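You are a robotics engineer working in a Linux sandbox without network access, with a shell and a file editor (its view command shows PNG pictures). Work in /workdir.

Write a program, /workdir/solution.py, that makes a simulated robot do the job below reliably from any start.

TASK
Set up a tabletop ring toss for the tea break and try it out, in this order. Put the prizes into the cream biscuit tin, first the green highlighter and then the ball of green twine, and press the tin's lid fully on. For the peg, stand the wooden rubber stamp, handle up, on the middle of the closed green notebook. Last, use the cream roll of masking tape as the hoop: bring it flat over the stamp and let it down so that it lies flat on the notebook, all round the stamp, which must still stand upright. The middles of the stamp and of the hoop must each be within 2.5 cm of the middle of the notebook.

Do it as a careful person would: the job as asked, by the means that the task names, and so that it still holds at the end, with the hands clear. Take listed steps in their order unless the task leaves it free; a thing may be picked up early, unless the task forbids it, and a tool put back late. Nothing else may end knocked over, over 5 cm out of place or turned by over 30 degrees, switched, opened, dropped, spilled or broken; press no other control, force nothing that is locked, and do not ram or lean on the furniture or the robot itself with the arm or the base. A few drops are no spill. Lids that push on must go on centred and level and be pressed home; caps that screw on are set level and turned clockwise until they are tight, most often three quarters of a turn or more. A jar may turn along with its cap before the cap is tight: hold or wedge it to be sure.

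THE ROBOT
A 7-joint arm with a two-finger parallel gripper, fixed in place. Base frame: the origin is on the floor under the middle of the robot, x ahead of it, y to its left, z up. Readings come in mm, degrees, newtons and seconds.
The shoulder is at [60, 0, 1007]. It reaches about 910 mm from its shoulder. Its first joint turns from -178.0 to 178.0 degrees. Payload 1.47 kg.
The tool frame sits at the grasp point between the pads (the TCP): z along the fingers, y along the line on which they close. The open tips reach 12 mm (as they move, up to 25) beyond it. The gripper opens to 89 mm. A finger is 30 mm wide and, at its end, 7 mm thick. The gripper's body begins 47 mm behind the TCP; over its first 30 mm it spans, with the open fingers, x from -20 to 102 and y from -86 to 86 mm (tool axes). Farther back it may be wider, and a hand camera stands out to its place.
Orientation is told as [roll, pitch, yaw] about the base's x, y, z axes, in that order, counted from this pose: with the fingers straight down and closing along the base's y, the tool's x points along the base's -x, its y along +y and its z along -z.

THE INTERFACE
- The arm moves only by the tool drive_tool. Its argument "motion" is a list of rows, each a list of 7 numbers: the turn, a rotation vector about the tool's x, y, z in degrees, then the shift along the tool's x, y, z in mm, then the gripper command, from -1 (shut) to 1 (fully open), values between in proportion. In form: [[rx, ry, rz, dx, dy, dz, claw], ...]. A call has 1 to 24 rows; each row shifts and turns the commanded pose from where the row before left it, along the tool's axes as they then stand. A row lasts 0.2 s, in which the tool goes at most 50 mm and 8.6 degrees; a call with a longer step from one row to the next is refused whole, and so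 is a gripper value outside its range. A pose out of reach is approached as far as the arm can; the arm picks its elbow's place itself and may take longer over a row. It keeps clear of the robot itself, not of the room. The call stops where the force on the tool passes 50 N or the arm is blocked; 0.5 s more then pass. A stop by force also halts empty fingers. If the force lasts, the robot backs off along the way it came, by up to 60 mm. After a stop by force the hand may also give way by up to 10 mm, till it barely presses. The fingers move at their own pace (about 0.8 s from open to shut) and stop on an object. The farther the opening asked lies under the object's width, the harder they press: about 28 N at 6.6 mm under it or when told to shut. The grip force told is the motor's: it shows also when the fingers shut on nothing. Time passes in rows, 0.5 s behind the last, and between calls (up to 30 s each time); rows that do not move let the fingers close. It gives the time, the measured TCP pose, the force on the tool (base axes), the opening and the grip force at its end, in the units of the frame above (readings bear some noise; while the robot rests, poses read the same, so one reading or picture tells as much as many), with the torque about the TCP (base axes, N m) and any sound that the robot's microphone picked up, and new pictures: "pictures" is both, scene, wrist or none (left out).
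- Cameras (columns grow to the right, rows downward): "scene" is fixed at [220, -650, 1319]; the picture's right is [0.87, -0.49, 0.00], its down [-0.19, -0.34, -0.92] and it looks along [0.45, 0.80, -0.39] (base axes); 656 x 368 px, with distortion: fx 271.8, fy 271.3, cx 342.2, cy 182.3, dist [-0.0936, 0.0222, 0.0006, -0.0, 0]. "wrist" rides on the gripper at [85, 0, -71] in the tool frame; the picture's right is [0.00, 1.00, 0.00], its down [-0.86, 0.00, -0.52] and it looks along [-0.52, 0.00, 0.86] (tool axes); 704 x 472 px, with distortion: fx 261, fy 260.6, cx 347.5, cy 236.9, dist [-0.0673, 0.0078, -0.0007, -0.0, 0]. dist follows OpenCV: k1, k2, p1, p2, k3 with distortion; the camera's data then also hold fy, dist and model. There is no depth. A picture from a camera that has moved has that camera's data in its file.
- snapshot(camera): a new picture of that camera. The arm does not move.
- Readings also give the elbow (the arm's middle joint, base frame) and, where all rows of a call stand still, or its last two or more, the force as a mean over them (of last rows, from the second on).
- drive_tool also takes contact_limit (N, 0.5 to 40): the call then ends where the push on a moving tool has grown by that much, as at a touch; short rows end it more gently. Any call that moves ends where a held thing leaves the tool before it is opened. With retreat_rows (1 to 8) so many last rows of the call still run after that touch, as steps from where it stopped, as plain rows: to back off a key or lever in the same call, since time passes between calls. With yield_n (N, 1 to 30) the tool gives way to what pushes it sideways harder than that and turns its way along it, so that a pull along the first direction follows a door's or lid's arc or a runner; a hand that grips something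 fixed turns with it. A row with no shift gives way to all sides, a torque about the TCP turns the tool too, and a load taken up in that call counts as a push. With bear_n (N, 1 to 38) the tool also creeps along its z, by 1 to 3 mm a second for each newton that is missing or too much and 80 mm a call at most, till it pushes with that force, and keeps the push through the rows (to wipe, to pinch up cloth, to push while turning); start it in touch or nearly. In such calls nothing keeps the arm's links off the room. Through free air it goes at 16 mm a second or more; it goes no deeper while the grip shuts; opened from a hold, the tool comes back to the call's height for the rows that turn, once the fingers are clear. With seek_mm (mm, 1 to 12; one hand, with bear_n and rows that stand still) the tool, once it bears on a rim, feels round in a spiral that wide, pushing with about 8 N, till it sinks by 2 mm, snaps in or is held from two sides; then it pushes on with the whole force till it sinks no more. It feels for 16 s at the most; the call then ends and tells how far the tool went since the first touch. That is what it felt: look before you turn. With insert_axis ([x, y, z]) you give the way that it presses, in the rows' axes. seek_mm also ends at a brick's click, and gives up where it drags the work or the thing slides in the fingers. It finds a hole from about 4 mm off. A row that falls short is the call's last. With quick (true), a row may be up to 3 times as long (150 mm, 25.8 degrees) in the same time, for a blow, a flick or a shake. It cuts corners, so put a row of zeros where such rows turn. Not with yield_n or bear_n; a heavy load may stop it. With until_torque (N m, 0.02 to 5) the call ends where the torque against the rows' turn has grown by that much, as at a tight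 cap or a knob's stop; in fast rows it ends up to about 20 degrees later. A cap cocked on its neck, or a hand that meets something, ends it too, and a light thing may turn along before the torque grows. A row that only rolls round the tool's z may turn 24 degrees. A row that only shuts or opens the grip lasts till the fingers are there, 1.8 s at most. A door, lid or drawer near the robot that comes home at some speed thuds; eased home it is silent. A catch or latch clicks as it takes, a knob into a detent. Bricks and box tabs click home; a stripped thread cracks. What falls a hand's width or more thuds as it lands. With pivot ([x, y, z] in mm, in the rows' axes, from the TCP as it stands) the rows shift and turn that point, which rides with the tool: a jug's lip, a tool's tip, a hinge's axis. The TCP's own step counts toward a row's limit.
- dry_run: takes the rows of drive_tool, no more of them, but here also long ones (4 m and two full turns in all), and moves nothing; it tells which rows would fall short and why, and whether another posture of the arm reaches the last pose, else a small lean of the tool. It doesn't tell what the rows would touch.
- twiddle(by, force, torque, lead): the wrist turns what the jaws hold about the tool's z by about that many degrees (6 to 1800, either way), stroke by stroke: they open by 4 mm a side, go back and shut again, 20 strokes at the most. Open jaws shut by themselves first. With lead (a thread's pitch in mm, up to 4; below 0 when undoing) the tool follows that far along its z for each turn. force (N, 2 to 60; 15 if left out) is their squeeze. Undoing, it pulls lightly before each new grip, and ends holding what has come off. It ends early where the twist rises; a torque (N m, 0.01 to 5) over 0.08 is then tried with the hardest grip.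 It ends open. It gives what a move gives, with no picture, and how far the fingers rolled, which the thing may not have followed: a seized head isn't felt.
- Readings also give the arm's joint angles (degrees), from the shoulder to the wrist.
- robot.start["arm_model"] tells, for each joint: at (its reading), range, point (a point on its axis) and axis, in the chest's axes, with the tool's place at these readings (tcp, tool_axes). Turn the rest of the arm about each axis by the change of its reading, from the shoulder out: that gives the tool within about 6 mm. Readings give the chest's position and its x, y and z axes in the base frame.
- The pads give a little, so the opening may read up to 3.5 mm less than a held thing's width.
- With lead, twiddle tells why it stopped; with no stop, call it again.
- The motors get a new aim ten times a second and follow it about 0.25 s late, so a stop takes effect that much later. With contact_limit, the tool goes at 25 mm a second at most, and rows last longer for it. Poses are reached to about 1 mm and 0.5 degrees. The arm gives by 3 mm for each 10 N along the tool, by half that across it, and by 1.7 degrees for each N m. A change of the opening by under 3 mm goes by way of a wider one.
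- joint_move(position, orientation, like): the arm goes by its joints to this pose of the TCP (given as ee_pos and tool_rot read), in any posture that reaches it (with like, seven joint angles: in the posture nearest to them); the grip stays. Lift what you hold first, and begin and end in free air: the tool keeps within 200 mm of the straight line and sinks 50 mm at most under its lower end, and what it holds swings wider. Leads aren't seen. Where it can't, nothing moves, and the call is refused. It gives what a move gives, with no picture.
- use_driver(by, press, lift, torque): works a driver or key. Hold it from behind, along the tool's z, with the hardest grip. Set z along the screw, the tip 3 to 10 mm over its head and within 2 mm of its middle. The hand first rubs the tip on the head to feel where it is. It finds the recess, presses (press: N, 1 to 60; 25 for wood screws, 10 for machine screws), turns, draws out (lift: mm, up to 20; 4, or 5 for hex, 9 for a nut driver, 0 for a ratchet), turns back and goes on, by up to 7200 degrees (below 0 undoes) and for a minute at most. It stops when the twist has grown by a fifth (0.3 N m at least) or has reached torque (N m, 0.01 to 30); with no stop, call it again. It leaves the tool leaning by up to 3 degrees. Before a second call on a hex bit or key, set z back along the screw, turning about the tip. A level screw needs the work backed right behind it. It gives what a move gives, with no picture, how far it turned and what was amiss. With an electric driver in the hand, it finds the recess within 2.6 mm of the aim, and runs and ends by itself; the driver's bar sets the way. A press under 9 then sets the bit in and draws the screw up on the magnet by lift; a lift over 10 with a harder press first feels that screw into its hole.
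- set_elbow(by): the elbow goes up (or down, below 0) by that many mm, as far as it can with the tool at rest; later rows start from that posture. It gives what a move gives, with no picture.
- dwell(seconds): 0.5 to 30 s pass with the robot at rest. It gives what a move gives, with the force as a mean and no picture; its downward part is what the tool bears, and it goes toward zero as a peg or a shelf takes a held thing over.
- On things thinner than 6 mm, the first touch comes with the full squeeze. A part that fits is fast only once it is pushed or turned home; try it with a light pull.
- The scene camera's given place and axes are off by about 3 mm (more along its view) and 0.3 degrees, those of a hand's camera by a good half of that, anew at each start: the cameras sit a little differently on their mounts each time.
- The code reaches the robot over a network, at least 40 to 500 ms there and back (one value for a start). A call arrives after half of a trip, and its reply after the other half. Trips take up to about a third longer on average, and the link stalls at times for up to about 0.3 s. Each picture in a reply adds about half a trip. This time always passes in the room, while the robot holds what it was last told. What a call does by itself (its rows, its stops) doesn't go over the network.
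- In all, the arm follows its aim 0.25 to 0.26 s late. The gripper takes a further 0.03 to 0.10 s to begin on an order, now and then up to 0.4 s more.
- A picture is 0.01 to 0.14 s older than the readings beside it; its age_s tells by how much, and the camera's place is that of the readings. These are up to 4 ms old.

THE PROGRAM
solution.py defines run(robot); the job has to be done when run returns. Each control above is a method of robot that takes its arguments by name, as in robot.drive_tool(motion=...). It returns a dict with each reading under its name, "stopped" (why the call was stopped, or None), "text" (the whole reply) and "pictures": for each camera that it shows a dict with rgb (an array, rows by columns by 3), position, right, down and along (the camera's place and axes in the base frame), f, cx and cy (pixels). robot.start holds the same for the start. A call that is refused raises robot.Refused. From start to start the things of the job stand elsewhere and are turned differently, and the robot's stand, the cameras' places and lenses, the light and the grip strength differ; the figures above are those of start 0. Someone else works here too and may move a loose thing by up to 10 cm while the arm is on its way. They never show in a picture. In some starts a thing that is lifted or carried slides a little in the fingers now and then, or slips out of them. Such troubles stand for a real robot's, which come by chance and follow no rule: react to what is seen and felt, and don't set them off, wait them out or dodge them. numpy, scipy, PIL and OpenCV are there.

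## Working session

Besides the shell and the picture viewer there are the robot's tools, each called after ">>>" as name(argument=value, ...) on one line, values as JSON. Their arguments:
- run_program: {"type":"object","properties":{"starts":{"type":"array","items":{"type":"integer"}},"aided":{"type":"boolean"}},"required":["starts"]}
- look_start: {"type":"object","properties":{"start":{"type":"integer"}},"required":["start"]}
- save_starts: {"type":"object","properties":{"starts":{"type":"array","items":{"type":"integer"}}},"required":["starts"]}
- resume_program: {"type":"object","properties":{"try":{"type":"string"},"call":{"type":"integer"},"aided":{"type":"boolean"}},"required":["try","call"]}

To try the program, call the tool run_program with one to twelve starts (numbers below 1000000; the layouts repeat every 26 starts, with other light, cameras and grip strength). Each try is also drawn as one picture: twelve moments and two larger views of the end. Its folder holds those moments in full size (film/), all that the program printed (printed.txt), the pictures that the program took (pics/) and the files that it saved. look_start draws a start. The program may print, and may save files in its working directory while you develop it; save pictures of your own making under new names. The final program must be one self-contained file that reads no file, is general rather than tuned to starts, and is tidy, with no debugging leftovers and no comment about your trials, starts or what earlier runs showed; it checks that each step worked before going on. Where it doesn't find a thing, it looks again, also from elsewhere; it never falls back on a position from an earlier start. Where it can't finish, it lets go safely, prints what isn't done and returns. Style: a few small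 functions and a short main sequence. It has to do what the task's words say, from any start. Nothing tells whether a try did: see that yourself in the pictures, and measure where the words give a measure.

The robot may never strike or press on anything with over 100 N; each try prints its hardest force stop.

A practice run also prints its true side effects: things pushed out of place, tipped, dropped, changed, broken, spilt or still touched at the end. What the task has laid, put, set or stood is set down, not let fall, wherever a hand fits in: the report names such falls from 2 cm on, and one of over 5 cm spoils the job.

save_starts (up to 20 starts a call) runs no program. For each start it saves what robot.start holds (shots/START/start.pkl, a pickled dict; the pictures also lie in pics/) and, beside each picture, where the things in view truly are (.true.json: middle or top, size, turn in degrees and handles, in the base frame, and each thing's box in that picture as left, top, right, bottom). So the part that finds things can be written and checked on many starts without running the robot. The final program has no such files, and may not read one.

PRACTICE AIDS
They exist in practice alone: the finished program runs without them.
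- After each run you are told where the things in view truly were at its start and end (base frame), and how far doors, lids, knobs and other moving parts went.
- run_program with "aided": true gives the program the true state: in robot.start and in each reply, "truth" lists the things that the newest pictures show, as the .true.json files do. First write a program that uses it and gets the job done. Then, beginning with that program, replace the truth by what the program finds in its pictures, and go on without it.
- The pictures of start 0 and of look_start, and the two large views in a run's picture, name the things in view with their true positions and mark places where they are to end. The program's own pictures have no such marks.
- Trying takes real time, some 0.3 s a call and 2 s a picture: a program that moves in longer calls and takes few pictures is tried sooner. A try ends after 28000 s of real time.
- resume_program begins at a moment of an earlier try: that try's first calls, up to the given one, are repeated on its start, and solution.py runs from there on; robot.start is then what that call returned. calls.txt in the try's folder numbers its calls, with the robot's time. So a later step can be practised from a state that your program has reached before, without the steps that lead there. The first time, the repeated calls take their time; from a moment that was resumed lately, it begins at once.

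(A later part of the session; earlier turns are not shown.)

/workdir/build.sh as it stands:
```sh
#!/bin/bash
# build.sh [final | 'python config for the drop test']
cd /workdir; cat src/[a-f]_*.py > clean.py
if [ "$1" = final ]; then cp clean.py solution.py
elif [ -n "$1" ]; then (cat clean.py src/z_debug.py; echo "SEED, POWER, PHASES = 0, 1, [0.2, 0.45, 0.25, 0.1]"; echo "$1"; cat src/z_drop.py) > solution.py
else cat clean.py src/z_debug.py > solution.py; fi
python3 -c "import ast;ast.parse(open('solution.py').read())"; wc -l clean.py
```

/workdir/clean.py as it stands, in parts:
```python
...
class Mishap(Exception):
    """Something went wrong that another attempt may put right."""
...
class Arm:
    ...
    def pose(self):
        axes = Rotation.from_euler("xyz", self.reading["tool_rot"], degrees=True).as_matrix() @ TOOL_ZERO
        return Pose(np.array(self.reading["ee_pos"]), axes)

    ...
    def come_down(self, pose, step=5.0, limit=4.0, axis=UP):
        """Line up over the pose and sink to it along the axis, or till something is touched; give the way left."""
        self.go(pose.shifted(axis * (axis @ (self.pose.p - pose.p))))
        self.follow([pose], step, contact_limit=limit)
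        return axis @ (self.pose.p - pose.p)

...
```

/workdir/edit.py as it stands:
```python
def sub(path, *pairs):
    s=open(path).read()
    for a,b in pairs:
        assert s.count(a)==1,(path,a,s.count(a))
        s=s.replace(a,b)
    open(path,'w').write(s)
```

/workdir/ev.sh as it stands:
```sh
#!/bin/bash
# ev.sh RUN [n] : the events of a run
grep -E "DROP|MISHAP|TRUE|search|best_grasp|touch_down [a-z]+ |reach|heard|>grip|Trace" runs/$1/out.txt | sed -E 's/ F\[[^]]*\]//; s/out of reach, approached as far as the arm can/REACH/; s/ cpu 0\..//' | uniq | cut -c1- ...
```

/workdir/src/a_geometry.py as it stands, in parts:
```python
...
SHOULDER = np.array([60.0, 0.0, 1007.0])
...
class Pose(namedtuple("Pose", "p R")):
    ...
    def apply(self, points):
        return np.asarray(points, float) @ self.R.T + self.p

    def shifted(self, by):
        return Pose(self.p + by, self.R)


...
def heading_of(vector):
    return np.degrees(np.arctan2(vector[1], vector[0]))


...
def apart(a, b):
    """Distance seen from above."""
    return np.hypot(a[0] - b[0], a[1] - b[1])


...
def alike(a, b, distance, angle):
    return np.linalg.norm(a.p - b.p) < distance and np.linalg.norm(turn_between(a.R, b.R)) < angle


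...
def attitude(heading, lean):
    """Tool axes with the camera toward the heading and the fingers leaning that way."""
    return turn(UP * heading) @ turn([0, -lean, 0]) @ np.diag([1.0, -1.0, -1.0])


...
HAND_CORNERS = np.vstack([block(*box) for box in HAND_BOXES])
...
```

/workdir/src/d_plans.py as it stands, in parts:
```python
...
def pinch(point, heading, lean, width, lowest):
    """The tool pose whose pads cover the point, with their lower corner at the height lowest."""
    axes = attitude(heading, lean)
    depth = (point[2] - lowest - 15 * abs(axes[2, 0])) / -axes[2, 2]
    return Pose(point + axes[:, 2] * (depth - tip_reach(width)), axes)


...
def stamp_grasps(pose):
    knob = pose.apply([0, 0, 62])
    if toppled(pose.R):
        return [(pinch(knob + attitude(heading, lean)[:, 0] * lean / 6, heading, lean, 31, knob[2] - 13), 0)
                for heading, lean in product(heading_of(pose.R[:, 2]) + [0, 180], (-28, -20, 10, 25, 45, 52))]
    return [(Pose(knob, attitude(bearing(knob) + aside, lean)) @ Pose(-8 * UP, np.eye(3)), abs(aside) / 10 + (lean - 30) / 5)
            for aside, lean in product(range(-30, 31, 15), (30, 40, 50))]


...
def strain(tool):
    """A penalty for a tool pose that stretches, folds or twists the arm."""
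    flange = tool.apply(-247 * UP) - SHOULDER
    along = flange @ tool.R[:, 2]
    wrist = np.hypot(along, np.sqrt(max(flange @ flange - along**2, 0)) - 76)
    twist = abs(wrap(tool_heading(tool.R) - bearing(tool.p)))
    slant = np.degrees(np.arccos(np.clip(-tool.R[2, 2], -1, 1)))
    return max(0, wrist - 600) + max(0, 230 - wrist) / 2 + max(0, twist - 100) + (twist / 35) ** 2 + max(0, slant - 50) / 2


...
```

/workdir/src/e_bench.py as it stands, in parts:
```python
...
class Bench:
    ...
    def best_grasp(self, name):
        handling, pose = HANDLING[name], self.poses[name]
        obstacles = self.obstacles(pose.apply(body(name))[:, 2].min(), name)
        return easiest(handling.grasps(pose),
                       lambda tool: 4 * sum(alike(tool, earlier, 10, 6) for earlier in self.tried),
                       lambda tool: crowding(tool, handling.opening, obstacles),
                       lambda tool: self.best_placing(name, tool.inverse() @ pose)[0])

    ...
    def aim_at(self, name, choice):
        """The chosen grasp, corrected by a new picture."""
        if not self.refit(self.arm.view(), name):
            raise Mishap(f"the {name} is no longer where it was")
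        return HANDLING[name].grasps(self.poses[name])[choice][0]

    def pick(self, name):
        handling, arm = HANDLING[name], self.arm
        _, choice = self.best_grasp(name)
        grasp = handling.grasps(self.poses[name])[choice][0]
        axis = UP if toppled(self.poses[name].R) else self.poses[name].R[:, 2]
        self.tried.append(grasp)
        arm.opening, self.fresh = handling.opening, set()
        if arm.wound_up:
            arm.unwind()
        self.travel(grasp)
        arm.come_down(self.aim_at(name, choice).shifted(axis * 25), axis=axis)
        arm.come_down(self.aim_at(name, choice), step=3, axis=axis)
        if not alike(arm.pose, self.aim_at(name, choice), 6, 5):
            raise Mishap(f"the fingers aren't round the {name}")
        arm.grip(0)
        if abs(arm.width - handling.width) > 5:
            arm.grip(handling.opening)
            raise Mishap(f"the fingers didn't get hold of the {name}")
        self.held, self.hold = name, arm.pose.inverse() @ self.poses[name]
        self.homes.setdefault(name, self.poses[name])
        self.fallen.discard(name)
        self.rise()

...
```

View /workdir/v/a.png

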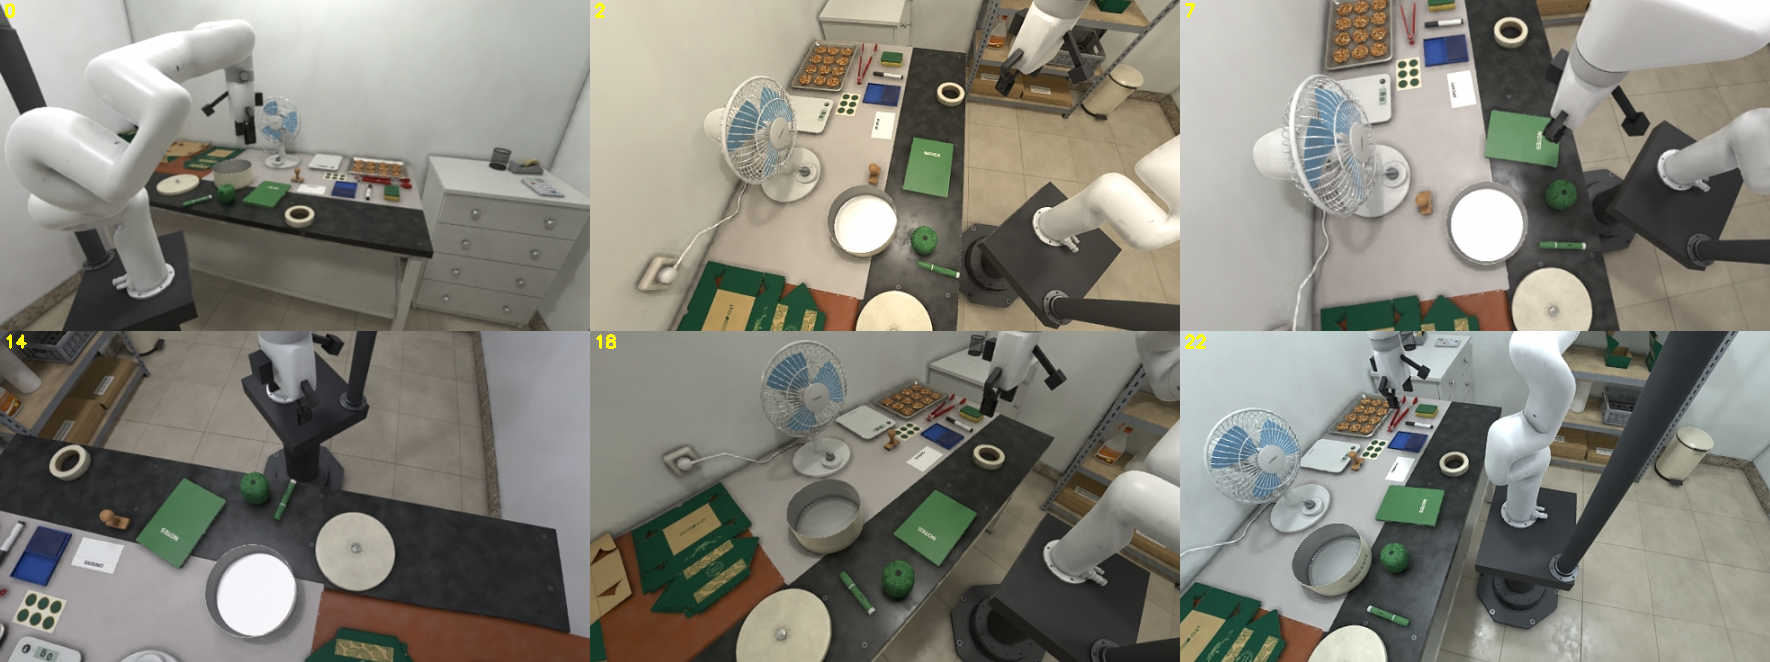

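```bash
cd /workdir && cat plantest.py && python3 - <<'E'
from edit import sub
sub('src/d_plans.py',
('''        return [(pinch(knob + attitude(heading, lean)[:, 0] * lean / 6, heading, lean, 31, knob[2] - 13), 0)
                for heading, lean in product(heading_of(pose.R[:, 2]) + [0, 180], (-28, -20, 10, 25, 45, 52))]
''','''        return [(pinch(knob + attitude(heading + askew, lean)[:, 0] * lean / 6, heading + askew, lean, 31, knob[2] - 13), abs(askew))
                for heading, askew, lean in product(heading_of(pose.R[:, 2]) + [0, 180], (-22, 0, 22), (-28, -20, 0, 10, 25, 45, 52))]
'''),
('''    """A penalty for a tool pose that stretches, folds or twists the arm."""''',
 '''    """A penalty for a tool pose that stretches, folds or twists the arm, or juts out over the back of the table."""'''),
('''    return max(0, wrist - 600) + max(0, 230 - wrist) / 2 + max(0, twist - 100) + (twist / 35) ** 2 + max(0, slant - 50) / 2
''','''    jut = apart(tool.apply(HAND_CORNERS).T, SHOULDER).max() - max(660, apart(tool.p, SHOULDER) + 50)
    return (max(0, wrist - 600) + max(0, 230 - wrist) / 2 + max(0, twist - 100) + (twist / 35) ** 2
            + max(0, slant - 50) / 2 + max(0, jut) / 2)
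'''))
sub('src/e_bench.py',
('''lambda tool: 4 * sum(alike(tool, earlier, 10, 6) for earlier in self.tried),''',
 '''lambda tool: 6 * sum(alike(tool, earlier, 12, angle) for earlier, angle in product(self.tried, (5, 25))),'''),
('''        arm.come_down(self.aim_at(name, choice).shifted(axis * 25), axis=axis)
''','''        if arm.come_down(self.aim_at(name, choice).shifted(axis * 25), axis=axis) > 5:
            raise Mishap(f"the way down to the {name} isn't free")
'''))
E
./build.sh && time python3 plantest.py
```

```text
import time,tools
exec(open('clean.py').read())
N={'highlighter':'highlighter','ball of twine':'twine','biscuit tin':'tin','lid':'lid','rubber stamp':'stamp','notebook':'notebook','masking tape':'tape'}
for i in range(26):
    s,T=tools.load(i); b=Bench.__new__(Bench); b.tried=[]; b.poses={N[n]:Pose(at_height(t['centre'],TABLE),turn(UP*t['yaw'])) for n,t in T.items() if n in N}
    b.poses.setdefault('lid',Pose(np.array([400.,-900,750]),np.eye(3)))
    if len(b.poses)<7: print(i,'missing',set(KINDS)-set(b.poses)); continue
    out=f'{i:2}'; t0=time.time()
    for n,h in HANDLING.items():
        c,k=b.best_grasp(n); g=h.grasps(b.poses[n])[k][0]; hold=g.inverse()@b.poses[n]; c2,k2=b.best_placing(n,hold); p=b.placings(n,hold)[k2][0]
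        b.poses[n]=p@hold; out+=f" | {n[:4]} {c:3.0f}/{c2:3.0f} l{np.degrees(np.arcsin(g.R[2,0])):3.0f} h{wrap(tool_heading(g.R)-bearing(g.p)):4.0f},{wrap(tool_heading(p.R)-bearing(p.p)):4.0f}"
    print(out,f'{time.time()-t0:.1f}s')
997 clean.py
 0 | high  14/ 11 l 10 h -58,  66 | twin  43/ 33 l  5 h   0, -52 | lid 206/  3 l 23 h   0, -64 | stam   4/  2 l 40 h   0,  41 | tape   1/  1 l 40 h   5, -29 6.6s
 1 | high  12/ 11 l 10 h -26, -67 | twin  20/ 17 l 25 h  30,  14 | lid  11/  3 l 23 h -61, -64 | stam   5/  3 l 40 h   0,  42 | tape   1/  1 l 40 h   4, -39 14.3s
 2 | high   7/  6 l 10 h -35, -51 | twin  12/ 10 l 25 h   0,  35 | lid 204/  2 l 23 h   0,  44 | stam   6/  3 l 30 h  15, -49 | tape   1/  1 l 40 h   4,  40 4.8s
 3 | high   7/  6 l 10 h -18,  51 | twin  14/ 10 l 25 h -45, -35 | lid 202/  0 l 23 h   0,  -2 | stam   4/  2 l 40 h   0,  38 | tape   1/  1 l 40 h  -5, -33 1.9s
 4 | high   8/  7 l 10 h -18,  60 | twin  20/ 14 l 25 h -60, -33 | lid 206/  4 l 23 h   0,  68 | stam   6/  4 l 40 h   0, -59 | tape   2/  2 l 40 h   6,  47 2.8s
 5 | high  13/ 11 l 10 h -36, -86 | twin  13/ 10 l 25 h   0,   4 | lid 206/  4 l 23 h   0, -66 | stam   5/  3 l 40 h   0,  45 | tape   1/  1 l 40 h   4, -30 4.0s
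 6 | high   9/  8 l 10 h  18, -68 | twin  14/ 11 l 25 h   0,  19 | lid   7/  6 l 18 h   0, -62 | stam   4/  2 l 40 h   0,  36 | tape   1/  1 l 40 h   4, -27 2.1s
 7 | high   7/  6 l 10 h -32, -49 | twin  14/ 10 l 25 h -45,  40 | lid 202/  0 l 23 h   0,  -1 | stam   6/  2 l 40 h -15,  35 | tape   1/  1 l 40 h   4, -36 6.4s
 8 | high  13/  8 l 10 h  72, -71 | twin  15/ 12 l 25 h   0,  14 | lid   6/  5 l 18 h   0, -65 | stam   5/  3 l 40 h   0,  45 | tape   1/  1 l 40 h   4, -30 2.0s
 9 | high  13/ 11 l 10 h -34, -72 | twin  14/ 11 l 25 h  30,  16 | lid 206/  4 l 23 h   0,  68 | stam   5/  3 l 40 h   0,  45 | tape   1/  1 l 40 h   4, -32 2.5s
10 | high  13/  7 l 10 h -82, -68 | twin  15/ 12 l 25 h -30,  16 | lid 206/  3 l 23 h   0, -65 | stam   5/  3 l 40 h   0,  41 | tape   1/  1 l 40 h   4, -37 4.3s
11 | high  18/ 11 l 10 h  83,  69 | twin  14/ 12 l 25 h   0, -16 | lid  11/  4 l 23 h  61, -66 | stam   8/  3 l 40 h   0,  35 | tape   2/  2 l 40 h   4, -48 11.8s
12 | high  11/ 10 l 10 h -29, -80 | twin  14/ 12 l 25 h   0,  12 | lid 207/  4 l 23 h   0, -61 | stam   4/  2 l 40 h   0,  28 | tape   1/  1 l 40 h   4, -37 3.9s
13 | high  12/ 11 l 10 h -22,  66 | twin  24/ 17 l 25 h -60, -14 | lid   7/  6 l 18 h   0,  75 | stam   7/  5 l 40 h   0, -57 | tape   3/  3 l 40 h   4,  56 3.5s
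14 | high  28/ 13 l 10 h -26, -68 | twin  17/ 15 l 25 h   0,  24 | lid   7/  4 l 23 h   0, -67 | stam   3/  1 l 40 h   0,  32 | tape   0/  0 l 40 h   4, -24 5.0s
15 | high  12/ 11 l 10 h  -9, -86 | twin  20/ 17 l 25 h   0,  11 | lid  12/  4 l 23 h -61, -67 | stam   5/  3 l 40 h   0,  44 | tape   2/  2 l 40 h   4, -40 15.4s
16 | high   8/  8 l 10 h  14, -66 | twin  14/ 11 l 25 h   0,  21 | lid 206/  4 l 23 h   0, -62 | stam   6/  2 l 50 h   0,  39 | tape   1/  1 l 40 h   4, -26 2.8s
17 | high  14/ 10 l 20 h -46, -65 | twin  14/ 12 l 25 h   0,  25 | lid 206/  4 l 23 h   0, -62 | stam   5/  3 l 40 h   0,  43 | tape   1/  1 l 40 h   4, -34 9.7s
18 | high  18/ 10 l 10 h -54,  70 | twin  16/ 14 l 25 h   0, -12 | lid 206/  3 l 23 h   0,  63 | stam  12/  6 l 40 h  30,  64 | tape   3/  3 l 40 h -21, -60 2.6s
19 | high  13/ 11 l 10 h -31,  67 | twin  15/ 12 l 25 h   0, -17 | lid  12/  4 l 23 h -61, -63 | stam   8/  2 l 40 h  30, -35 | tape   1/  1 l 40 h   4,  38 14.5s
20 | high   8/  4 l 10 h -57,  32 | twin   8/  8 l 15 h   0, -58 | lid 202/  0 l 23 h   0,  -5 | stam  10/  6 l 40 h -15, -57 | tape   5/  3 l 40 h  51,  60 1.2s
21 | high  15/ 10 l 10 h  74,  77 | twin  15/ 12 l 25 h -30, -14 | lid  12/  4 l 23 h -61, -68 | stam   5/  3 l 40 h   0,  38 | tape   2/  2 l 40 h   4, -47 10.3s
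22 | high  10/  6 l 10 h -61, -45 | twin  16/ 14 l 25 h   0,  35 | lid 203/  1 l 23 h   0,   4 | stam   9/  5 l 40 h -15, -61 | tape   6/  3 l 40 h  65,  56 2.3s
23 | high  10/  7 l 10 h -19, -67 | twin  14/ 11 l 25 h  30,  19 | lid 205/  3 l 23 h   0,  58 | stam   4/  2 l 40 h   0,  37 | tape   1/  1 l 40 h   4, -25 2.2s
24 | high  10/  9 l 10 h -17, -82 | twin  18/ 14 l 25 h -45,  12 | lid 206/  4 l 23 h   0, -63 | stam   5/  3 l 40 h   0,  39 | tape   1/  1 l 40 h   5, -40 15.8s
25 | high  14/  8 l 10 h -78, -71 | twin  18/ 16 l 25 h   0,  23 | lid 206/  4 l 23 h   0, -67 | stam   5/  3 l 40 h   0,  48 | tape   2/  2 l 40 h  -4, -46 9.7s
real	2m43.540s
user	2m33.356s
sys	0m10.107s
```

```bash
cd /workdir && ./build.sh 'DROPS, ONLY, PHASES = {"lid": 2}, (2,), [0.2,0.6,0.15,0.05]'
```

```text
997 clean.py
```

>>> run_program(starts=[1,4,9,13,16,20,22,24], aided=true)

```text
start 1: the program ran to its end; ended at 106 s after 65 calls; force stops 0; side effects: none; picture: runs/018_start1/film.png
truly, at the start (base frame, mm): highlighter middle [198.0, 430.0, 758.0], turned -134.0 degrees; biscuit tin middle [464.0, 544.0, 792.0], turned -131.0 degrees; ball of twine middle [293.0, 309.0, 785.0], turned 154.0 degrees; rubber stamp middle [624.0, 449.0, 789.0], turned -45.0 degrees; notebook middle [477.0, 214.0, 756.0], turned -77.0 degrees; masking tape middle [730.0, 31.0, 762.0], turned 1.0 degrees; lid middle [169.0, 608.0, 767.0], turned -45.0 degrees
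truly, at the end (base frame, mm): highlighter middle [198.0, 430.0, 758.0], turned -134.0 degrees; biscuit tin middle [465.0, 546.0, 792.0], turned -130.0 degrees; ball of twine middle [293.0, 309.0, 785.0], turned 154.0 degrees; rubber stamp middle [624.0, 449.0, 789.0], turned -45.0 degrees; notebook middle [477.0, 214.0, 756.0], turned -77.0 degrees; masking tape middle [730.0, 31.0, 762.0], turned 1.0 degrees; lid middle [465.0, 546.0, 838.0], turned 146.0 degrees; desk fan speed dial middle [710.0, 583.0, 797.0], turned to 0.0 degrees (shut 0.0, open 120.0); top green box blank left dust flap middle [385.0, 774.0, 758.0], turned to 0.0 degrees (shut 90.0, open 0.0); green box blank left dust flap middle [385.0, 774.0, 757.0], turned to 0.0 degrees (shut 90.0, open 0.0); desk fan vanes middle [730.0, 604.0, 1015.0], turned to -0.0 degrees (shut 0.0, open 180.0); desk fan middle [760.0, 633.0, 949.0], turned -45.0 degrees; top green box blank left back hook flap middle [457.0, 827.0, 758.0], turned to -0.0 degrees (shut 90.0, open 0.0); green box blank left back hook flap middle [457.0, 827.0, 757.0], turned to -0.0 degrees (shut 90.0, open 0.0); green box blank left back hook flap middle [450.0, 830.0, 754.0], turned to -0.0 degrees (shut 90.0, open 0.0); green box blank left back hook flap middle [449.0, 831.0, 753.0], turned to -0.0 degrees (shut 90.0, open 0.0)
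truly, parts that move: desk fan speed dial turns from 0 (shut) to 120 (open) degrees: 0 at the start, 0 to 0 on the way, 0 at the end; top green box blank left dust flap turns from 90 (shut) to 0 (open) degrees: 0 at the start, 0 to 0 on the way, 0 at the end; desk fan vanes turns from 0 (shut) to 180 (open) degrees: -0 at the start, -0 to -0 on the way, -0 at the end; top green box blank tuck flap turns from 90 (shut) to 0 (open) degrees: -0.1 at the start, -0.1 to -0.1 on the way, -0.1 at the end; green box blank tuck flap turns from 90 (shut) to 0 (open) degrees: 0 at the start, 0 to 0 on the way, 0 at the end; green box blank tuck flap turns from 90 (shut) to 0 (open) degrees: 0 at the start, 0 to 0 on the way, 0 at the end; top green box blank lid turns from 90 (shut) to 0 (open) degrees: 0 at the start, 0 to 0 on the way, 0 at the end; green box blank left dust flap turns from 90 (shut) to 0 (open) degrees: 0 at the start, 0 to 0 on the way, 0 at the end
DROP lid travel 1 of 10
Trying again: dropped for the test
DROP lid travel 3 of 23
Trying again: dropped for the test
The ring toss is set up and tried out.

start 4: the program ran to its end; ended at 119 s after 71 calls; force stops 0; side effects: none; picture: runs/018_start4/film.png
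truly, at the start (base frame, mm): highlighter middle [410.0, 355.0, 758.0], turned 28.0 degrees; biscuit tin middle [600.0, 290.0, 792.0], turned -90.0 degrees; ball of twine middle [342.0, 229.0, 785.0], turned 85.0 degrees; rubber stamp middle [750.0, -127.0, 789.0], turned -90.0 degrees; notebook middle [457.0, 21.0, 756.0], turned 13.0 degrees; masking tape middle [382.0, -298.0, 762.0], turned 159.0 degrees
truly, at the end (base frame, mm): highlighter middle [410.0, 355.0, 759.0], turned 28.0 degrees; biscuit tin middle [600.0, 292.0, 792.0], turned -90.0 degrees; ball of twine middle [342.0, 229.0, 785.0], turned 85.0 degrees; rubber stamp middle [750.0, -127.0, 789.0], turned -90.0 degrees; notebook middle [457.0, 21.0, 756.0], turned 13.0 degrees; masking tape middle [382.0, -298.0, 762.0], turned 159.0 degrees; lid middle [600.0, 292.0, 838.0], turned -169.0 degrees; top green box blank left dust flap middle [720.0, 475.0, 758.0], turned to 0.0 degrees (shut 90.0, open 0.0); green box blank left dust flap middle [720.0, 475.0, 757.0], turned to 0.0 degrees (shut 90.0, open 0.0); top green box blank left back hook flap middle [808.0, 462.0, 758.0], turned to -0.0 degrees (shut 90.0, open 0.0); green box blank left back hook flap middle [808.0, 462.0, 757.0], turned to -0.0 degrees (shut 90.0, open 0.0); green box blank left back hook flap middle [805.0, 469.0, 754.0], turned to -0.0 degrees (shut 90.0, open 0.0); green box blank left back hook flap middle [805.0, 470.0, 753.0], turned to -0.0 degrees (shut 90.0, open 0.0); green box blank left back hook flap middle [807.0, 470.0, 756.0], turned to -0.0 degrees (shut 90.0, open 0.0); green box blank left back hook flap middle [805.0, 470.0, 754.0], turned to -0.0 degrees (shut 90.0, open 0.0); green box blank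 left back hook flap middle [807.0, 470.0, 755.0], turned to -0.0 degrees (shut 90.0, open 0.0)
truly, parts that move: desk fan vanes turns from 0 (shut) to 180 (open) degrees: -0 at the start, -0 to -0 on the way, -0 at the end; top green box blank left dust flap turns from 90 (shut) to 0 (open) degrees: 0 at the start, 0 to 0 on the way, 0 at the end; green box blank left dust flap turns from 90 (shut) to 0 (open) degrees: 0 at the start, 0 to 0 on the way, 0 at the end; desk fan speed dial turns from 0 (shut) to 120 (open) degrees: 0 at the start, 0 to 0 on the way, 0 at the end; top green box blank tuck flap turns from 90 (shut) to 0 (open) degrees: -0.1 at the start, -0.1 to -0.1 on the way, -0.1 at the end; green box blank tuck flap turns from 90 (shut) to 0 (open) degrees: 0 at the start, 0 to 0 on the way, 0 at the end; green box blank tuck flap turns from 90 (shut) to 0 (open) degrees: -0 at the start, -0 to -0 on the way, -0 at the end; top green box blank left back hook flap turns from 90 (shut) to 0 (open) degrees: -0 at the start, -0 to -0 on the way, -0 at the end
DROP lid travel 13 of 22
Trying again: dropped for the test
DROP lid travel 17 of 20
Trying again: dropped for the test
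The ring toss is set up and tried out.

start 9: the program ran to its end; ended at 113 s after 73 calls; force stops 0; side effects: none; picture: runs/018_start9/film.png
truly, at the start (base frame, mm): highlighter middle [190.0, 506.0, 758.0], turned 42.0 degrees; biscuit tin middle [418.0, 580.0, 792.0], turned -54.0 degrees; ball of twine middle [259.0, 342.0, 785.0], turned -118.0 degrees; rubber stamp middle [664.0, 431.0, 789.0], turned -45.0 degrees; notebook middle [452.0, 283.0, 756.0], turned -45.0 degrees; masking tape middle [738.0, 63.0, 762.0], turned -21.0 degrees; order card middle [707.0, 283.0, 750.0], turned -43.0 degrees
truly, at the end (base frame, mm): highlighter middle [190.0, 506.0, 758.0], turned 42.0 degrees; biscuit tin middle [421.0, 583.0, 792.0], turned -54.0 degrees; ball of twine middle [259.0, 342.0, 785.0], turned -118.0 degrees; rubber stamp middle [664.0, 431.0, 789.0], turned -45.0 degrees; notebook middle [452.0, 283.0, 756.0], turned -45.0 degrees; masking tape middle [738.0, 63.0, 762.0], turned -21.0 degrees; lid middle [421.0, 583.0, 838.0], turned -73.0 degrees; top green box blank left dust flap middle [350.0, 810.0, 758.0], turned to 0.0 degrees (shut 90.0, open 0.0); green box blank left dust flap middle [350.0, 810.0, 757.0], turned to 0.0 degrees (shut 90.0, open 0.0); desk fan speed dial middle [675.0, 619.0, 797.0], turned to 0.0 degrees (shut 0.0, open 120.0); top green box blank left back hook flap middle [421.0, 863.0, 758.0], turned to -0.0 degrees (shut 90.0, open 0.0); green box blank left back hook flap middle [421.0, 863.0, 757.0], turned to -0.0 degrees (shut 90.0, open 0.0); desk fan vanes middle [695.0, 639.0, 1015.0], turned to -0.0 degrees (shut 0.0, open 180.0); green box blank left back hook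 flap middle [414.0, 866.0, 754.0], turned to -0.0 degrees (shut 90.0, open 0.0); green box blank left back hook flap middle [414.0, 866.0, 753.0], turned to -0.0 degrees (shut 90.0, open 0.0); green box blank left back hook flap middle [415.0, 868.0, 756.0], turned to -0.0 degrees (shut 90.0, open 0.0)
truly, parts that move: desk fan speed dial turns from 0 (shut) to 120 (open) degrees: 0 at the start, 0 to 0 on the way, 0 at the end; top green box blank left dust flap turns from 90 (shut) to 0 (open) degrees: 0 at the start, 0 to 0 on the way, 0 at the end; desk fan vanes turns from 0 (shut) to 180 (open) degrees: -0 at the start, -0 to -0 on the way, -0 at the end; top green box blank tuck flap turns from 90 (shut) to 0 (open) degrees: -0.1 at the start, -0.1 to -0.1 on the way, -0.1 at the end; green box blank tuck flap turns from 90 (shut) to 0 (open) degrees: 0 at the start, 0 to 0 on the way, 0 at the end; top green box blank left back hook flap turns from 90 (shut) to 0 (open) degrees: -0 at the start, -0 to -0 on the way, -0 at the end; green box blank left back hook flap turns from 90 (shut) to 0 (open) degrees: -0 at the start, -0 to -0 on the way, -0 at the end; green box blank left back hook flap turns from 90 (shut) to 0 (open) degrees: -0 at the start, -0 to -0 on the way, -0 at the end
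DROP lid travel 1 of 10
Trying again: dropped for the test
DROP lid touch_down 13 of 24
Trying again: the lid slipped out of the fingers
The ring toss is set up and tried out.

start 13: the program ran to its end; ended at 144 s after 88 calls; force stops 0; side effects: none; picture: runs/018_start13/film.png
truly, at the start (base frame, mm): highlighter middle [210.0, 448.0, 758.0], turned -130.0 degrees; biscuit tin middle [457.0, 523.0, 792.0], turned 129.0 degrees; ball of twine middle [269.0, 270.0, 785.0], turned 51.0 degrees; rubber stamp middle [604.0, 285.0, 789.0], turned -45.0 degrees; notebook middle [428.0, 163.0, 756.0], turned 47.0 degrees; masking tape middle [708.0, 12.0, 762.0], turned 155.0 degrees; lid middle [134.0, 573.0, 767.0], turned -45.0 degrees; top green box blank tuck flap middle [237.0, 750.0, 758.0], turned to -0.1 degrees (shut 90.0, open 0.0); green box blank tuck flap middle [237.0, 750.0, 757.0], turned to -0.1 degrees (shut 90.0, open 0.0); green box blank tuck flap middle [230.0, 753.0, 754.0], turned to 0.0 degrees (shut 90.0, open 0.0); green box blank tuck flap middle [229.0, 754.0, 753.0], turned to 0.0 degrees (shut 90.0, open 0.0); green box blank tuck flap middle [229.0, 761.0, 756.0], turned to -0.0 degrees (shut 90.0, open 0.0); green box blank tuck flap middle [216.0, 776.0, 752.0], turned to 0.0 degrees (shut 90.0, open 0.0)
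truly, at the end (base frame, mm): highlighter middle [210.0, 448.0, 758.0], turned -130.0 degrees; biscuit tin middle [458.0, 525.0, 792.0], turned 129.0 degrees; ball of twine middle [269.0, 270.0, 785.0], turned 51.0 degrees; rubber stamp middle [604.0, 285.0, 789.0], turned -45.0 degrees; notebook middle [428.0, 163.0, 756.0], turned 47.0 degrees; lid middle [458.0, 525.0, 838.0], turned -144.0 degrees; desk fan speed dial middle [675.0, 548.0, 797.0], turned to 0.0 degrees (shut 0.0, open 120.0); top green box blank left dust flap middle [350.0, 739.0, 758.0], turned to 0.0 degrees (shut 90.0, open 0.0); green box blank left dust flap middle [350.0, 739.0, 757.0], turned to 0.0 degrees (shut 90.0, open 0.0); desk fan middle [724.0, 598.0, 949.0], turned -45.0 degrees; top green box blank left back hook flap middle [421.0, 792.0, 758.0], turned to -0.0 degrees (shut 90.0, open 0.0); green box blank left back hook flap middle [421.0, 792.0, 757.0], turned to -0.0 degrees (shut 90.0, open 0.0); green box blank left back hook flap middle [414.0, 795.0, 754.0], turned to -0.0 degrees (shut 90.0, open 0.0); green box blank left back hook flap middle [415.0, 797.0, 756.0], turned to -0.0 degrees (shut 90.0, open 0.0); green box blank left back hook flap middle [414.0, 796.0, 753.0], turned to -0.0 degrees (shut 90.0, open 0.0); green box blank left back hook flap middle [403.0, 805.0, 752.0], turned to -0.0 degrees (shut 90.0, open 0.0)
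truly, parts that move: top green box blank tuck flap turns from 90 (shut) to 0 (open) degrees: -0.1 at the start, -0.1 to -0.1 on the way, -0.1 at the end; green box blank tuck flap turns from 90 (shut) to 0 (open) degrees: -0.1 at the start, -0.1 to -0.1 on the way, -0.1 at the end; green box blank tuck flap turns from 90 (shut) to 0 (open) degrees: 0 at the start, 0 to 0 on the way, 0 at the end; green box blank tuck flap turns from 90 (shut) to 0 (open) degrees: 0 at the start, 0 to 0 on the way, 0 at the end; green box blank tuck flap turns from 90 (shut) to 0 (open) degrees: -0 at the start, -0 to -0 on the way, -0 at the end; green box blank tuck flap turns from 90 (shut) to 0 (open) degrees: 0 at the start, 0 to 0 on the way, 0 at the end; desk fan speed dial turns from 0 (shut) to 120 (open) degrees: 0 at the start, 0 to 0 on the way, 0 at the end; top green box blank left dust flap turns from 90 (shut) to 0 (open) degrees: 0 at the start, 0 to 0 on the way, 0 at the end
DROP lid travel 1 of 11
Trying again: dropped for the test
DROP lid touch_down 0 of 24
Trying again: the lid slipped out of the fingers
Trying again: the fingers didn't get hold of the lid
The ring toss is set up and tried out.

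start 16: the program ran to its end; ended at 134 s after 92 calls; force stops 0; side effects: none; picture: runs/018_start16/film.png
truly, at the start (base frame, mm): highlighter middle [467.0, 122.0, 758.0], turned 31.0 degrees; biscuit tin middle [678.0, 78.0, 792.0], turned -4.0 degrees; ball of twine middle [513.0, -8.0, 785.0], turned 17.0 degrees; rubber stamp middle [830.0, -304.0, 789.0], turned -90.0 degrees; notebook middle [559.0, -295.0, 756.0], turned 11.0 degrees; masking tape middle [511.0, -506.0, 762.0], turned -83.0 degrees
truly, at the end (base frame, mm): highlighter middle [467.0, 122.0, 758.0], turned 31.0 degrees; biscuit tin middle [683.0, 78.0, 792.0], turned -4.0 degrees; ball of twine middle [513.0, -8.0, 785.0], turned 17.0 degrees; rubber stamp middle [830.0, -304.0, 789.0], turned -90.0 degrees; notebook middle [559.0, -295.0, 756.0], turned 11.0 degrees; masking tape middle [511.0, -506.0, 762.0], turned -83.0 degrees; lid middle [683.0, 78.0, 838.0], turned 178.0 degrees; top green box blank left dust flap middle [820.0, 275.0, 758.0], turned to 0.0 degrees (shut 90.0, open 0.0); green box blank left dust flap middle [820.0, 275.0, 757.0], turned to 0.0 degrees (shut 90.0, open 0.0); desk fan speed dial middle [915.0, -90.0, 797.0], turned to 0.0 degrees (shut 0.0, open 120.0); top green box blank left back hook flap middle [908.0, 261.0, 758.0], turned to -0.0 degrees (shut 90.0, open 0.0); green box blank left back hook flap middle [908.0, 261.0, 757.0], turned to -0.0 degrees (shut 90.0, open 0.0); top green box blank tuck flap middle [748.0, 363.0, 758.0], turned to -0.1 degrees (shut 90.0, open 0.0); green box blank left back hook flap middle [905.0, 269.0, 754.0], turned to -0.0 degrees (shut 90.0, open 0.0); desk fan vanes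 middle [943.0, -90.0, 1015.0], turned to -0.0 degrees (shut 0.0, open 180.0); green box blank left back hook flap middle [907.0, 270.0, 756.0], turned to -0.0 degrees (shut 90.0, open 0.0)
truly, parts that move: top green box blank left dust flap turns from 90 (shut) to 0 (open) degrees: 0 at the start, 0 to 0 on the way, 0 at the end; top green box blank tuck flap turns from 90 (shut) to 0 (open) degrees: -0.1 at the start, -0.1 to -0.1 on the way, -0.1 at the end; green box blank tuck flap turns from 90 (shut) to 0 (open) degrees: 0 at the start, 0 to 0 on the way, 0 at the end; desk fan speed dial turns from 0 (shut) to 120 (open) degrees: 0 at the start, 0 to 0 on the way, 0 at the end; green box blank tuck flap turns from 90 (shut) to 0 (open) degrees: -0 at the start, -0 to -0 on the way, -0 at the end; green box blank tuck flap turns from 90 (shut) to 0 (open) degrees: 0 at the start, 0 to 0 on the way, 0 at the end; top green box blank left back hook flap turns from 90 (shut) to 0 (open) degrees: -0 at the start, -0 to -0 on the way, -0 at the end; green box blank left back hook flap turns from 90 (shut) to 0 (open) degrees: -0 at the start, -0 to -0 on the way, -0 at the end
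DROP lid come_down 1 of 3
Trying again: the lid slipped out of the fingers
Trying again: the lid slipped out of the fingers
DROP lid rise 1 of 2
Trying again: dropped for the test
The ring toss is set up and tried out.

start 20: the program ran to its end; ended at 136 s after 82 calls; force stops 0; side effects: none; picture: runs/018_start20/film.png
truly, at the start (base frame, mm): highlighter middle [339.0, 374.0, 758.0], turned 177.0 degrees; biscuit tin middle [580.0, 246.0, 792.0], turned -4.0 degrees; ball of twine middle [383.0, 270.0, 785.0], turned 109.0 degrees; rubber stamp middle [751.0, -85.0, 789.0], turned -90.0 degrees; notebook middle [420.0, 30.0, 756.0], turned -90.0 degrees; masking tape middle [402.0, -143.0, 762.0], turned -132.0 degrees; order card middle [600.0, -150.0, 750.0], turned -88.0 degrees; ink pad middle [599.0, -305.0, 757.0], turned -90.0 degrees; desk fan vanes middle [843.0, 110.0, 1015.0], turned to -0.0 degrees (shut 0.0, open 180.0); ink pad lid middle [671.0, -305.0, 752.0], turned to 180.0 degrees (shut 0.0, open 180.0); round sticker middle [746.0, -197.0, 751.0], turned -90.0 degrees
truly, at the end (base frame, mm): highlighter middle [339.0, 374.0, 758.0], turned 177.0 degrees; biscuit tin middle [585.0, 242.0, 792.0], turned -4.0 degrees; ball of twine middle [383.0, 270.0, 785.0], turned 109.0 degrees; rubber stamp middle [751.0, -85.0, 789.0], turned -90.0 degrees; notebook middle [420.0, 30.0, 756.0], turned -90.0 degrees; masking tape middle [402.0, -143.0, 762.0], turned -132.0 degrees; lid middle [585.0, 242.0, 838.0], turned -86.0 degrees; desk fan speed dial middle [815.0, 110.0, 797.0], turned to 0.0 degrees (shut 0.0, open 120.0); top green box blank left dust flap middle [720.0, 475.0, 758.0], turned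 to 0.0 degrees (shut 90.0, open 0.0); green box blank left dust flap middle [720.0, 475.0, 757.0], turned to 0.0 degrees (shut 90.0, open 0.0); desk fan vanes middle [843.0, 110.0, 1015.0], turned to -0.0 degrees (shut 0.0, open 180.0); desk fan middle [885.0, 110.0, 949.0], turned -90.0 degrees; top green box blank left back hook flap middle [808.0, 461.0, 758.0], turned to -0.0 degrees (shut 90.0, open 0.0); green box blank left back hook flap middle [805.0, 469.0, 754.0], turned to -0.0 degrees (shut 90.0, open 0.0); green box blank left back hook flap middle [807.0, 470.0, 756.0], turned to -0.0 degrees (shut 90.0, open 0.0); top green box blank tuck flap middle [648.0, 563.0, 758.0], turned to -0.1 degrees (shut 90.0, open 0.0)
truly, parts that move: desk fan vanes turns from 0 (shut) to 180 (open) degrees: -0 at the start, -0 to -0 on the way, -0 at the end; ink pad lid turns from 0 (shut) to 180 (open) degrees: 180 at the start, 180 to 180 on the way, 180 at the end; desk fan speed dial turns from 0 (shut) to 120 (open) degrees: 0 at the start, 0 to 0 on the way, 0 at the end; top green box blank left dust flap turns from 90 (shut) to 0 (open) degrees: 0 at the start, 0 to 0 on the way, 0 at the end; top green box blank tuck flap turns from 90 (shut) to 0 (open) degrees: -0.1 at the start, -0.1 to -0.1 on the way, -0.1 at the end; green box blank tuck flap turns from 90 (shut) to 0 (open) degrees: 0 at the start, 0 to 0 on the way, 0 at the end; top green box blank left back hook flap turns from 90 (shut) to 0 (open) degrees: -0 at the start, -0 to -0 on the way, -0 at the end; green box blank tuck flap turns from 90 (shut) to 0 (open) degrees: -0 at the start, -0 to -0 on the way, -0 at the end
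DROP lid come_down 1 of 3
Trying again: the lid slipped out of the fingers
DROP lid travel 0 of 2
Trying again: dropped for the test
The ring toss is set up and tried out.

start 22: the program ran to its end; ended at 123 s after 71 calls; force stops 0; side effects: none; picture: runs/018_start22/film.png
truly, at the start (base frame, mm): highlighter middle [350.0, 418.0, 758.0], turned 175.0 degrees; biscuit tin middle [565.0, 316.0, 792.0], turned -95.0 degrees; ball of twine middle [389.0, 267.0, 785.0], turned -164.0 degrees; rubber stamp middle [729.0, -79.0, 789.0], turned -90.0 degrees; notebook middle [434.0, 57.0, 756.0], turned 96.0 degrees; masking tape middle [342.0, -158.0, 762.0], turned -22.0 degrees; order card middle [550.0, -100.0, 750.0], turned -88.0 degrees; ink pad middle [549.0, -255.0, 757.0], turned -90.0 degrees; ink pad lid middle [621.0, -255.0, 752.0], turned to 180.0 degrees (shut 0.0, open 180.0); round sticker middle [696.0, -147.0, 751.0], turned -90.0 degrees; round sticker middle [696.0, -185.0, 751.0], turned -90.0 degrees; round sticker middle [696.0, -223.0, 751.0], turned -90.0 degrees; backing card of the stickers middle [715.0, -185.0, 750.0], turned -90.0 degrees; marker pen middle [580.0, -370.0, 759.0], turned -2.0 degrees; round sticker middle [734.0, -147.0, 751.0], turned -90.0 degrees; round sticker middle [734.0, -185.0, 751.0], turned -90.0 degrees
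truly, at the end (base frame, mm): highlighter middle [350.0, 418.0, 759.0], turned 175.0 degrees; biscuit tin middle [568.0, 318.0, 792.0], turned -94.0 degrees; ball of twine middle [389.0, 267.0, 785.0], turned -164.0 degrees; rubber stamp middle [729.0, -79.0, 789.0], turned -90.0 degrees; notebook middle [434.0, 57.0, 756.0], turned 96.0 degrees; masking tape middle [342.0, -158.0, 762.0], turned -22.0 degrees; lid middle [568.0, 318.0, 838.0], turned -130.0 degrees; desk fan speed dial middle [765.0, 160.0, 797.0], turned to 0.0 degrees (shut 0.0, open 120.0); top green box blank left dust flap middle [670.0, 525.0, 758.0], turned to 0.0 degrees (shut 90.0, open 0.0); green box blank left dust flap middle [670.0, 525.0, 757.0], turned to 0.0 degrees (shut 90.0, open 0.0); desk fan vanes middle [793.0, 160.0, 1015.0], turned to -0.0 degrees (shut 0.0, open 180.0); desk fan middle [835.0, 160.0, 949.0], turned -90.0 degrees; top green box blank left back hook flap middle [758.0, 511.0, 758.0], turned to -0.0 degrees (shut 90.0, open 0.0); green box blank left back hook flap middle [758.0, 511.0, 757.0], turned to -0.0 degrees (shut 90.0, open 0.0); green box blank left back hook flap middle [755.0, 519.0, 754.0], turned to -0.0 degrees (shut 90.0, open 0.0); green box blank left back hook flap middle [755.0, 519.0, 753.0], turned to -0.0 degrees (shut 90.0, open 0.0)
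truly, parts that move: ink pad lid turns from 0 (shut) to 180 (open) degrees: 180 at the start, 180 to 180 on the way, 180 at the end; desk fan vanes turns from 0 (shut) to 180 (open) degrees: -0 at the start, -0 to -0 on the way, -0 at the end; desk fan speed dial turns from 0 (shut) to 120 (open) degrees: 0 at the start, 0 to 0 on the way, 0 at the end; top green box blank left dust flap turns from 90 (shut) to 0 (open) degrees: 0 at the start, 0 to 0 on the way, 0 at the end; top green box blank tuck flap turns from 90 (shut) to 0 (open) degrees: -0.1 at the start, -0.1 to -0.1 on the way, -0.1 at the end; top green box blank left back hook flap turns from 90 (shut) to 0 (open) degrees: -0 at the start, -0 to -0 on the way, -0 at the end; green box blank left back hook flap turns from 90 (shut) to 0 (open) degrees: -0 at the start, -0 to -0 on the way, -0 at the end; green box blank left back hook flap turns from 90 (shut) to 0 (open) degrees: -0 at the start, -0 to -0 on the way, -0 at the end
DROP lid travel 0 of 10
Trying again: dropped for the test
DROP lid travel 4 of 10
Trying again: dropped for the test
The ring toss is set up and tried out.

start 24: the program ran to its end; ended at 116 s after 69 calls; force stops 0; side effects: none; picture: runs/018_start24/film.png
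truly, at the start (base frame, mm): highlighter middle [242.0, 402.0, 758.0], turned 49.0 degrees; biscuit tin middle [437.0, 503.0, 792.0], turned -44.0 degrees; ball of twine middle [303.0, 294.0, 785.0], turned -155.0 degrees; rubber stamp middle [619.0, 415.0, 789.0], turned -45.0 degrees; notebook middle [486.0, 227.0, 756.0], turned 112.0 degrees; masking tape middle [637.0, 65.0, 762.0], turned 91.0 degrees
truly, at the end (base frame, mm): ball of twine middle [303.0, 294.0, 785.0], turned -155.0 degrees; rubber stamp middle [619.0, 415.0, 789.0], turned -45.0 degrees; notebook middle [486.0, 227.0, 756.0], turned 112.0 degrees; masking tape middle [637.0, 65.0, 762.0], turned 91.0 degrees; lid middle [437.0, 505.0, 838.0], turned -46.0 degrees; top green box blank left dust flap middle [421.0, 739.0, 758.0], turned to 0.0 degrees (shut 90.0, open 0.0); green box blank left dust flap middle [421.0, 739.0, 757.0], turned to 0.0 degrees (shut 90.0, open 0.0); top green box blank tuck flap middle [308.0, 750.0, 758.0], turned to -0.1 degrees (shut 90.0, open 0.0); green box blank tuck flap middle [308.0, 750.0, 757.0], turned to -0.1 degrees (shut 90.0, open 0.0); green box blank tuck flap middle [301.0, 753.0, 754.0], turned to 0.0 degrees (shut 90.0, open 0.0); top green box blank left back hook flap middle [492.0, 792.0, 758.0], turned to -0.0 degrees (shut 90.0, open 0.0); green box blank left back hook flap middle [492.0, 792.0, 757.0], turned to -0.0 degrees (shut 90.0, open 0.0); green box blank left back hook flap middle [485.0, 795.0, 754.0], turned to -0.0 degrees (shut 90.0, open 0.0); green box blank left back hook flap middle [484.0, 796.0, 753.0], turned to -0.0 degrees (shut 90.0, open 0.0); green box blank left back hook flap middle [486.0, 797.0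, 756.0], turned to -0.0 degrees (shut 90.0, open 0.0); green box blank left back hook flap middle [486.0, 797.0, 755.0], turned to -0.0 degrees (shut 90.0, open 0.0)
truly, parts that move: top green box blank left dust flap turns from 90 (shut) to 0 (open) degrees: 0 at the start, 0 to 0 on the way, 0 at the end; top green box blank tuck flap turns from 90 (shut) to 0 (open) degrees: -0.1 at the start, -0.1 to -0.1 on the way, -0.1 at the end; green box blank tuck flap turns from 90 (shut) to 0 (open) degrees: 0 at the start, 0 to 0 on the way, 0 at the end; green box blank tuck flap turns from 90 (shut) to 0 (open) degrees: -0 at the start, -0 to -0 on the way, -0 at the end; green box blank tuck flap turns from 90 (shut) to 0 (open) degrees: 0 at the start, 0 to 0 on the way, 0 at the end; desk fan speed dial turns from 0 (shut) to 120 (open) degrees: 0 at the start, 0 to 0 on the way, 0 at the end; top green box blank lid turns from 90 (shut) to 0 (open) degrees: 0 at the start, 0 to 0 on the way, 0 at the end; top green box blank left back hook flap turns from 90 (shut) to 0 (open) degrees: -0 at the start, -0 to -0 on the way, -0 at the end
DROP lid come_down 1 of 3
Trying again: the lid slipped out of the fingers
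DROP lid travel 12 of 18
Trying again: dropped for the test
The ring toss is set up and tried out.
```

```bash
cd /workdir && for s in 1 4 13 16 24; do echo == $s; ./ev.sh 018_start$s 30 150 | grep -vE "search (high|twine|note|stamp|tape)|>grip"; done
```

```text
== 1
    search tin True [464.2 544.6 750. ] tilt 0
    search lid True [168. 611. 750.] tilt 0 cpu 1.0
    best_grasp lid cost 11.4 choice 9
DROP lid travel 1 of 10 [216.8, 593.6, 880.8]
MISHAP dropped for the test
      TRUE lid [169.0, 613.0, 767.0] yaw -44.0 tilt 0
    search lid True [167.7 613.9 750. ] tilt 0
      TRUE lid [169.0, 613.0, 767.0] yaw -44.0 tilt 0
    best_grasp lid cost 11.4 choice 29
      TRUE lid [169.0, 613.0, 767.0] yaw -44.0 tilt 0
DROP lid travel 3 of 23 [227.8, 595.2, 856.6]
MISHAP dropped for the test
      TRUE lid [195.0, 609.0, 767.0] yaw -61.0 tilt 0
    search lid True [193.6 609.1 750. ] tilt 0
      TRUE lid [195.0, 609.0, 767.0] yaw -61.0 tilt 0
    best_grasp lid cost 11.5 choice 29
      TRUE lid [195.0, 609.0, 767.0] yaw -61.0 tilt 0
    touch_down lid 5.1
  t103.4 close_tin>press>_dropdrive n2 p[465.2, 545.1, 872.8] w20.4 f28.3 q[82, 46, -34, 78, 6, 53, 68] e1182 STOP ['the tool went since the first tou
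== 4
    search tin True [598.1 293.8 750. ] tilt 0
    search lid True [446.6 512.4 750. ] tilt 0 cpu 1.0
    best_grasp lid cost 11.2 choice 29
DROP lid travel 13 of 22 [543.2, 368.5, 912.5]
MISHAP dropped for the test
      TRUE lid [528.0, 409.0, 814.0] yaw -169.0 tilt 30
    search lid True [530.1 403.5 797.8] tilt 29 cpu 2.8
      TRUE lid [528.0, 409.0, 814.0] yaw -169.0 tilt 30
    best_grasp lid cost 18.5 choice 29
      TRUE lid [528.0, 409.0, 814.0] yaw -169.0 tilt 30
DROP lid travel 17 of 20 [587.9, 304.0, 916.1]
MISHAP dropped for the test
      TRUE lid [587.0, 313.0, 848.0] yaw 70.0 tilt 8
    best_grasp lid cost 10.4 choice 9
      TRUE lid [587.0, 313.0, 848.0] yaw 70.0 tilt 8
    touch_down lid 10.5
  t116.6 close_tin>press>_dropdrive n2 p[600.6, 283.2, 868.5] w20.9 f27.7 q[-8, 32, 34, 101, 7, 43, -75] e1233 STOP ['the tool went since the first to
== 13
    search tin True [456.  523.7 750. ] tilt 0
    search lid True [134.5 573.2 750. ] tilt 0 cpu 1.0
    best_grasp lid cost 6.4 choice 18
DROP lid travel 1 of 11 [204.1, 554.2, 857.3]
MISHAP dropped for the test
      TRUE lid [150.0, 569.0, 767.0] yaw -44.0 tilt 0
    search lid True [149.3 567.7 750. ] tilt 0
      TRUE lid [150.0, 569.0, 767.0] yaw -44.0 tilt 0
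    best_grasp lid cost 6.3 choice 18
      TRUE lid [150.0, 569.0, 767.0] yaw -44.0 tilt 0
DROP lid touch_down 0 of 24 [451.8, 522.8, 895.5]
    touch_down lid 27.0
MISHAP the lid slipped out of the fingers
      TRUE lid [462.0, 520.0, 844.0] yaw -138.0 tilt 4
    best_grasp lid cost 11.3 choice 29
      TRUE lid [462.0, 520.0, 844.0] yaw -138.0 tilt 4
MISHAP the fingers didn't get hold of the lid
      TRUE lid [463.0, 527.0, 838.0] yaw -137.0 tilt 0
    best_grasp lid cost 10.9 choice 9
      TRUE lid [463.0, 527.0, 838.0] yaw -137.0 tilt 0
== 16
    search tin True [677.2  81.  750. ] tilt 0
    search lid True [548.7 313.5 750. ] tilt 0 cpu 1.0
    best_grasp lid cost 6.0 choice 18
DROP lid come_down 1 of 3 [671.3, 85.3, 902.2]
MISHAP the lid slipped out of the fingers
      TRUE lid [674.0, 79.0, 845.0] yaw 180.0 tilt 5
    best_grasp lid cost 11.9 choice 9
      TRUE lid [674.0, 79.0, 845.0] yaw 180.0 tilt 5
MISHAP the lid slipped out of the fingers
      TRUE lid [717.0, 104.0, 846.0] yaw 177.0 tilt 10
    search lid True [713.7 104.3 830.8] tilt 10
      TRUE lid [717.0, 104.0, 846.0] yaw 177.0 tilt 10
    best_grasp lid cost 18.9 choice 9
      TRUE lid [717.0, 104.0, 846.0] yaw 177.0 tilt 10
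DROP lid rise 1 of 2 [715.1, 113.9, 925.9]
MISHAP dropped for the test
      TRUE lid [719.0, 106.0, 846.0] yaw 177.0 tilt 11
    best_grasp lid cost 19.4 choice 29
      TRUE lid [719.0, 106.0, 846.0] yaw 177.0 tilt 11
    touch_down lid 3.8
== 24
    search tin True [441.6 502.4 750. ] tilt 0
    search lid True [208.4 576.4 750. ] tilt 0 cpu 1.0
    best_grasp lid cost 7.0 choice 19
DROP lid come_down 1 of 3 [442.6, 497.0, 900.2]
MISHAP the lid slipped out of the fingers
      TRUE lid [438.0, 503.0, 837.0] yaw -4.0 tilt 0
    best_grasp lid cost 12.0 choice 9
      TRUE lid [438.0, 503.0, 837.0] yaw -4.0 tilt 0
  t68.3 rise>go>_dropdrive n2 p[430.6, 502.2, 911.3] w21.6 f20.1 q[69, 27, -11, 95, -21, 51, 78] e1249  ['heard: pop']
DROP lid travel 12 of 18 [440.9, 496.2, 911.9]
MISHAP dropped for the test
      TRUE lid [442.0, 504.0, 847.0] yaw 75.0 tilt 6
    best_grasp lid cost 11.4 choice 29
      TRUE lid [442.0, 504.0, 847.0] yaw 75.0 tilt 6
    touch_down lid 13.1
  t112.5 close_tin>press>_dropdrive n2 p[428.7, 506.2, 868.2] w21.1 f19.3 q[90, 36, -37, 97, -1, 45, 69] e1220 STOP ['the tool went since the first to
```

```bash
cd /workdir && ./build.sh 'DROPS, ONLY, PHASES, POWER = {"tape": 2}, (3, 4), [0.05,0.75,0.17,0.03], 0.5'
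```

```text
997 clean.py
```

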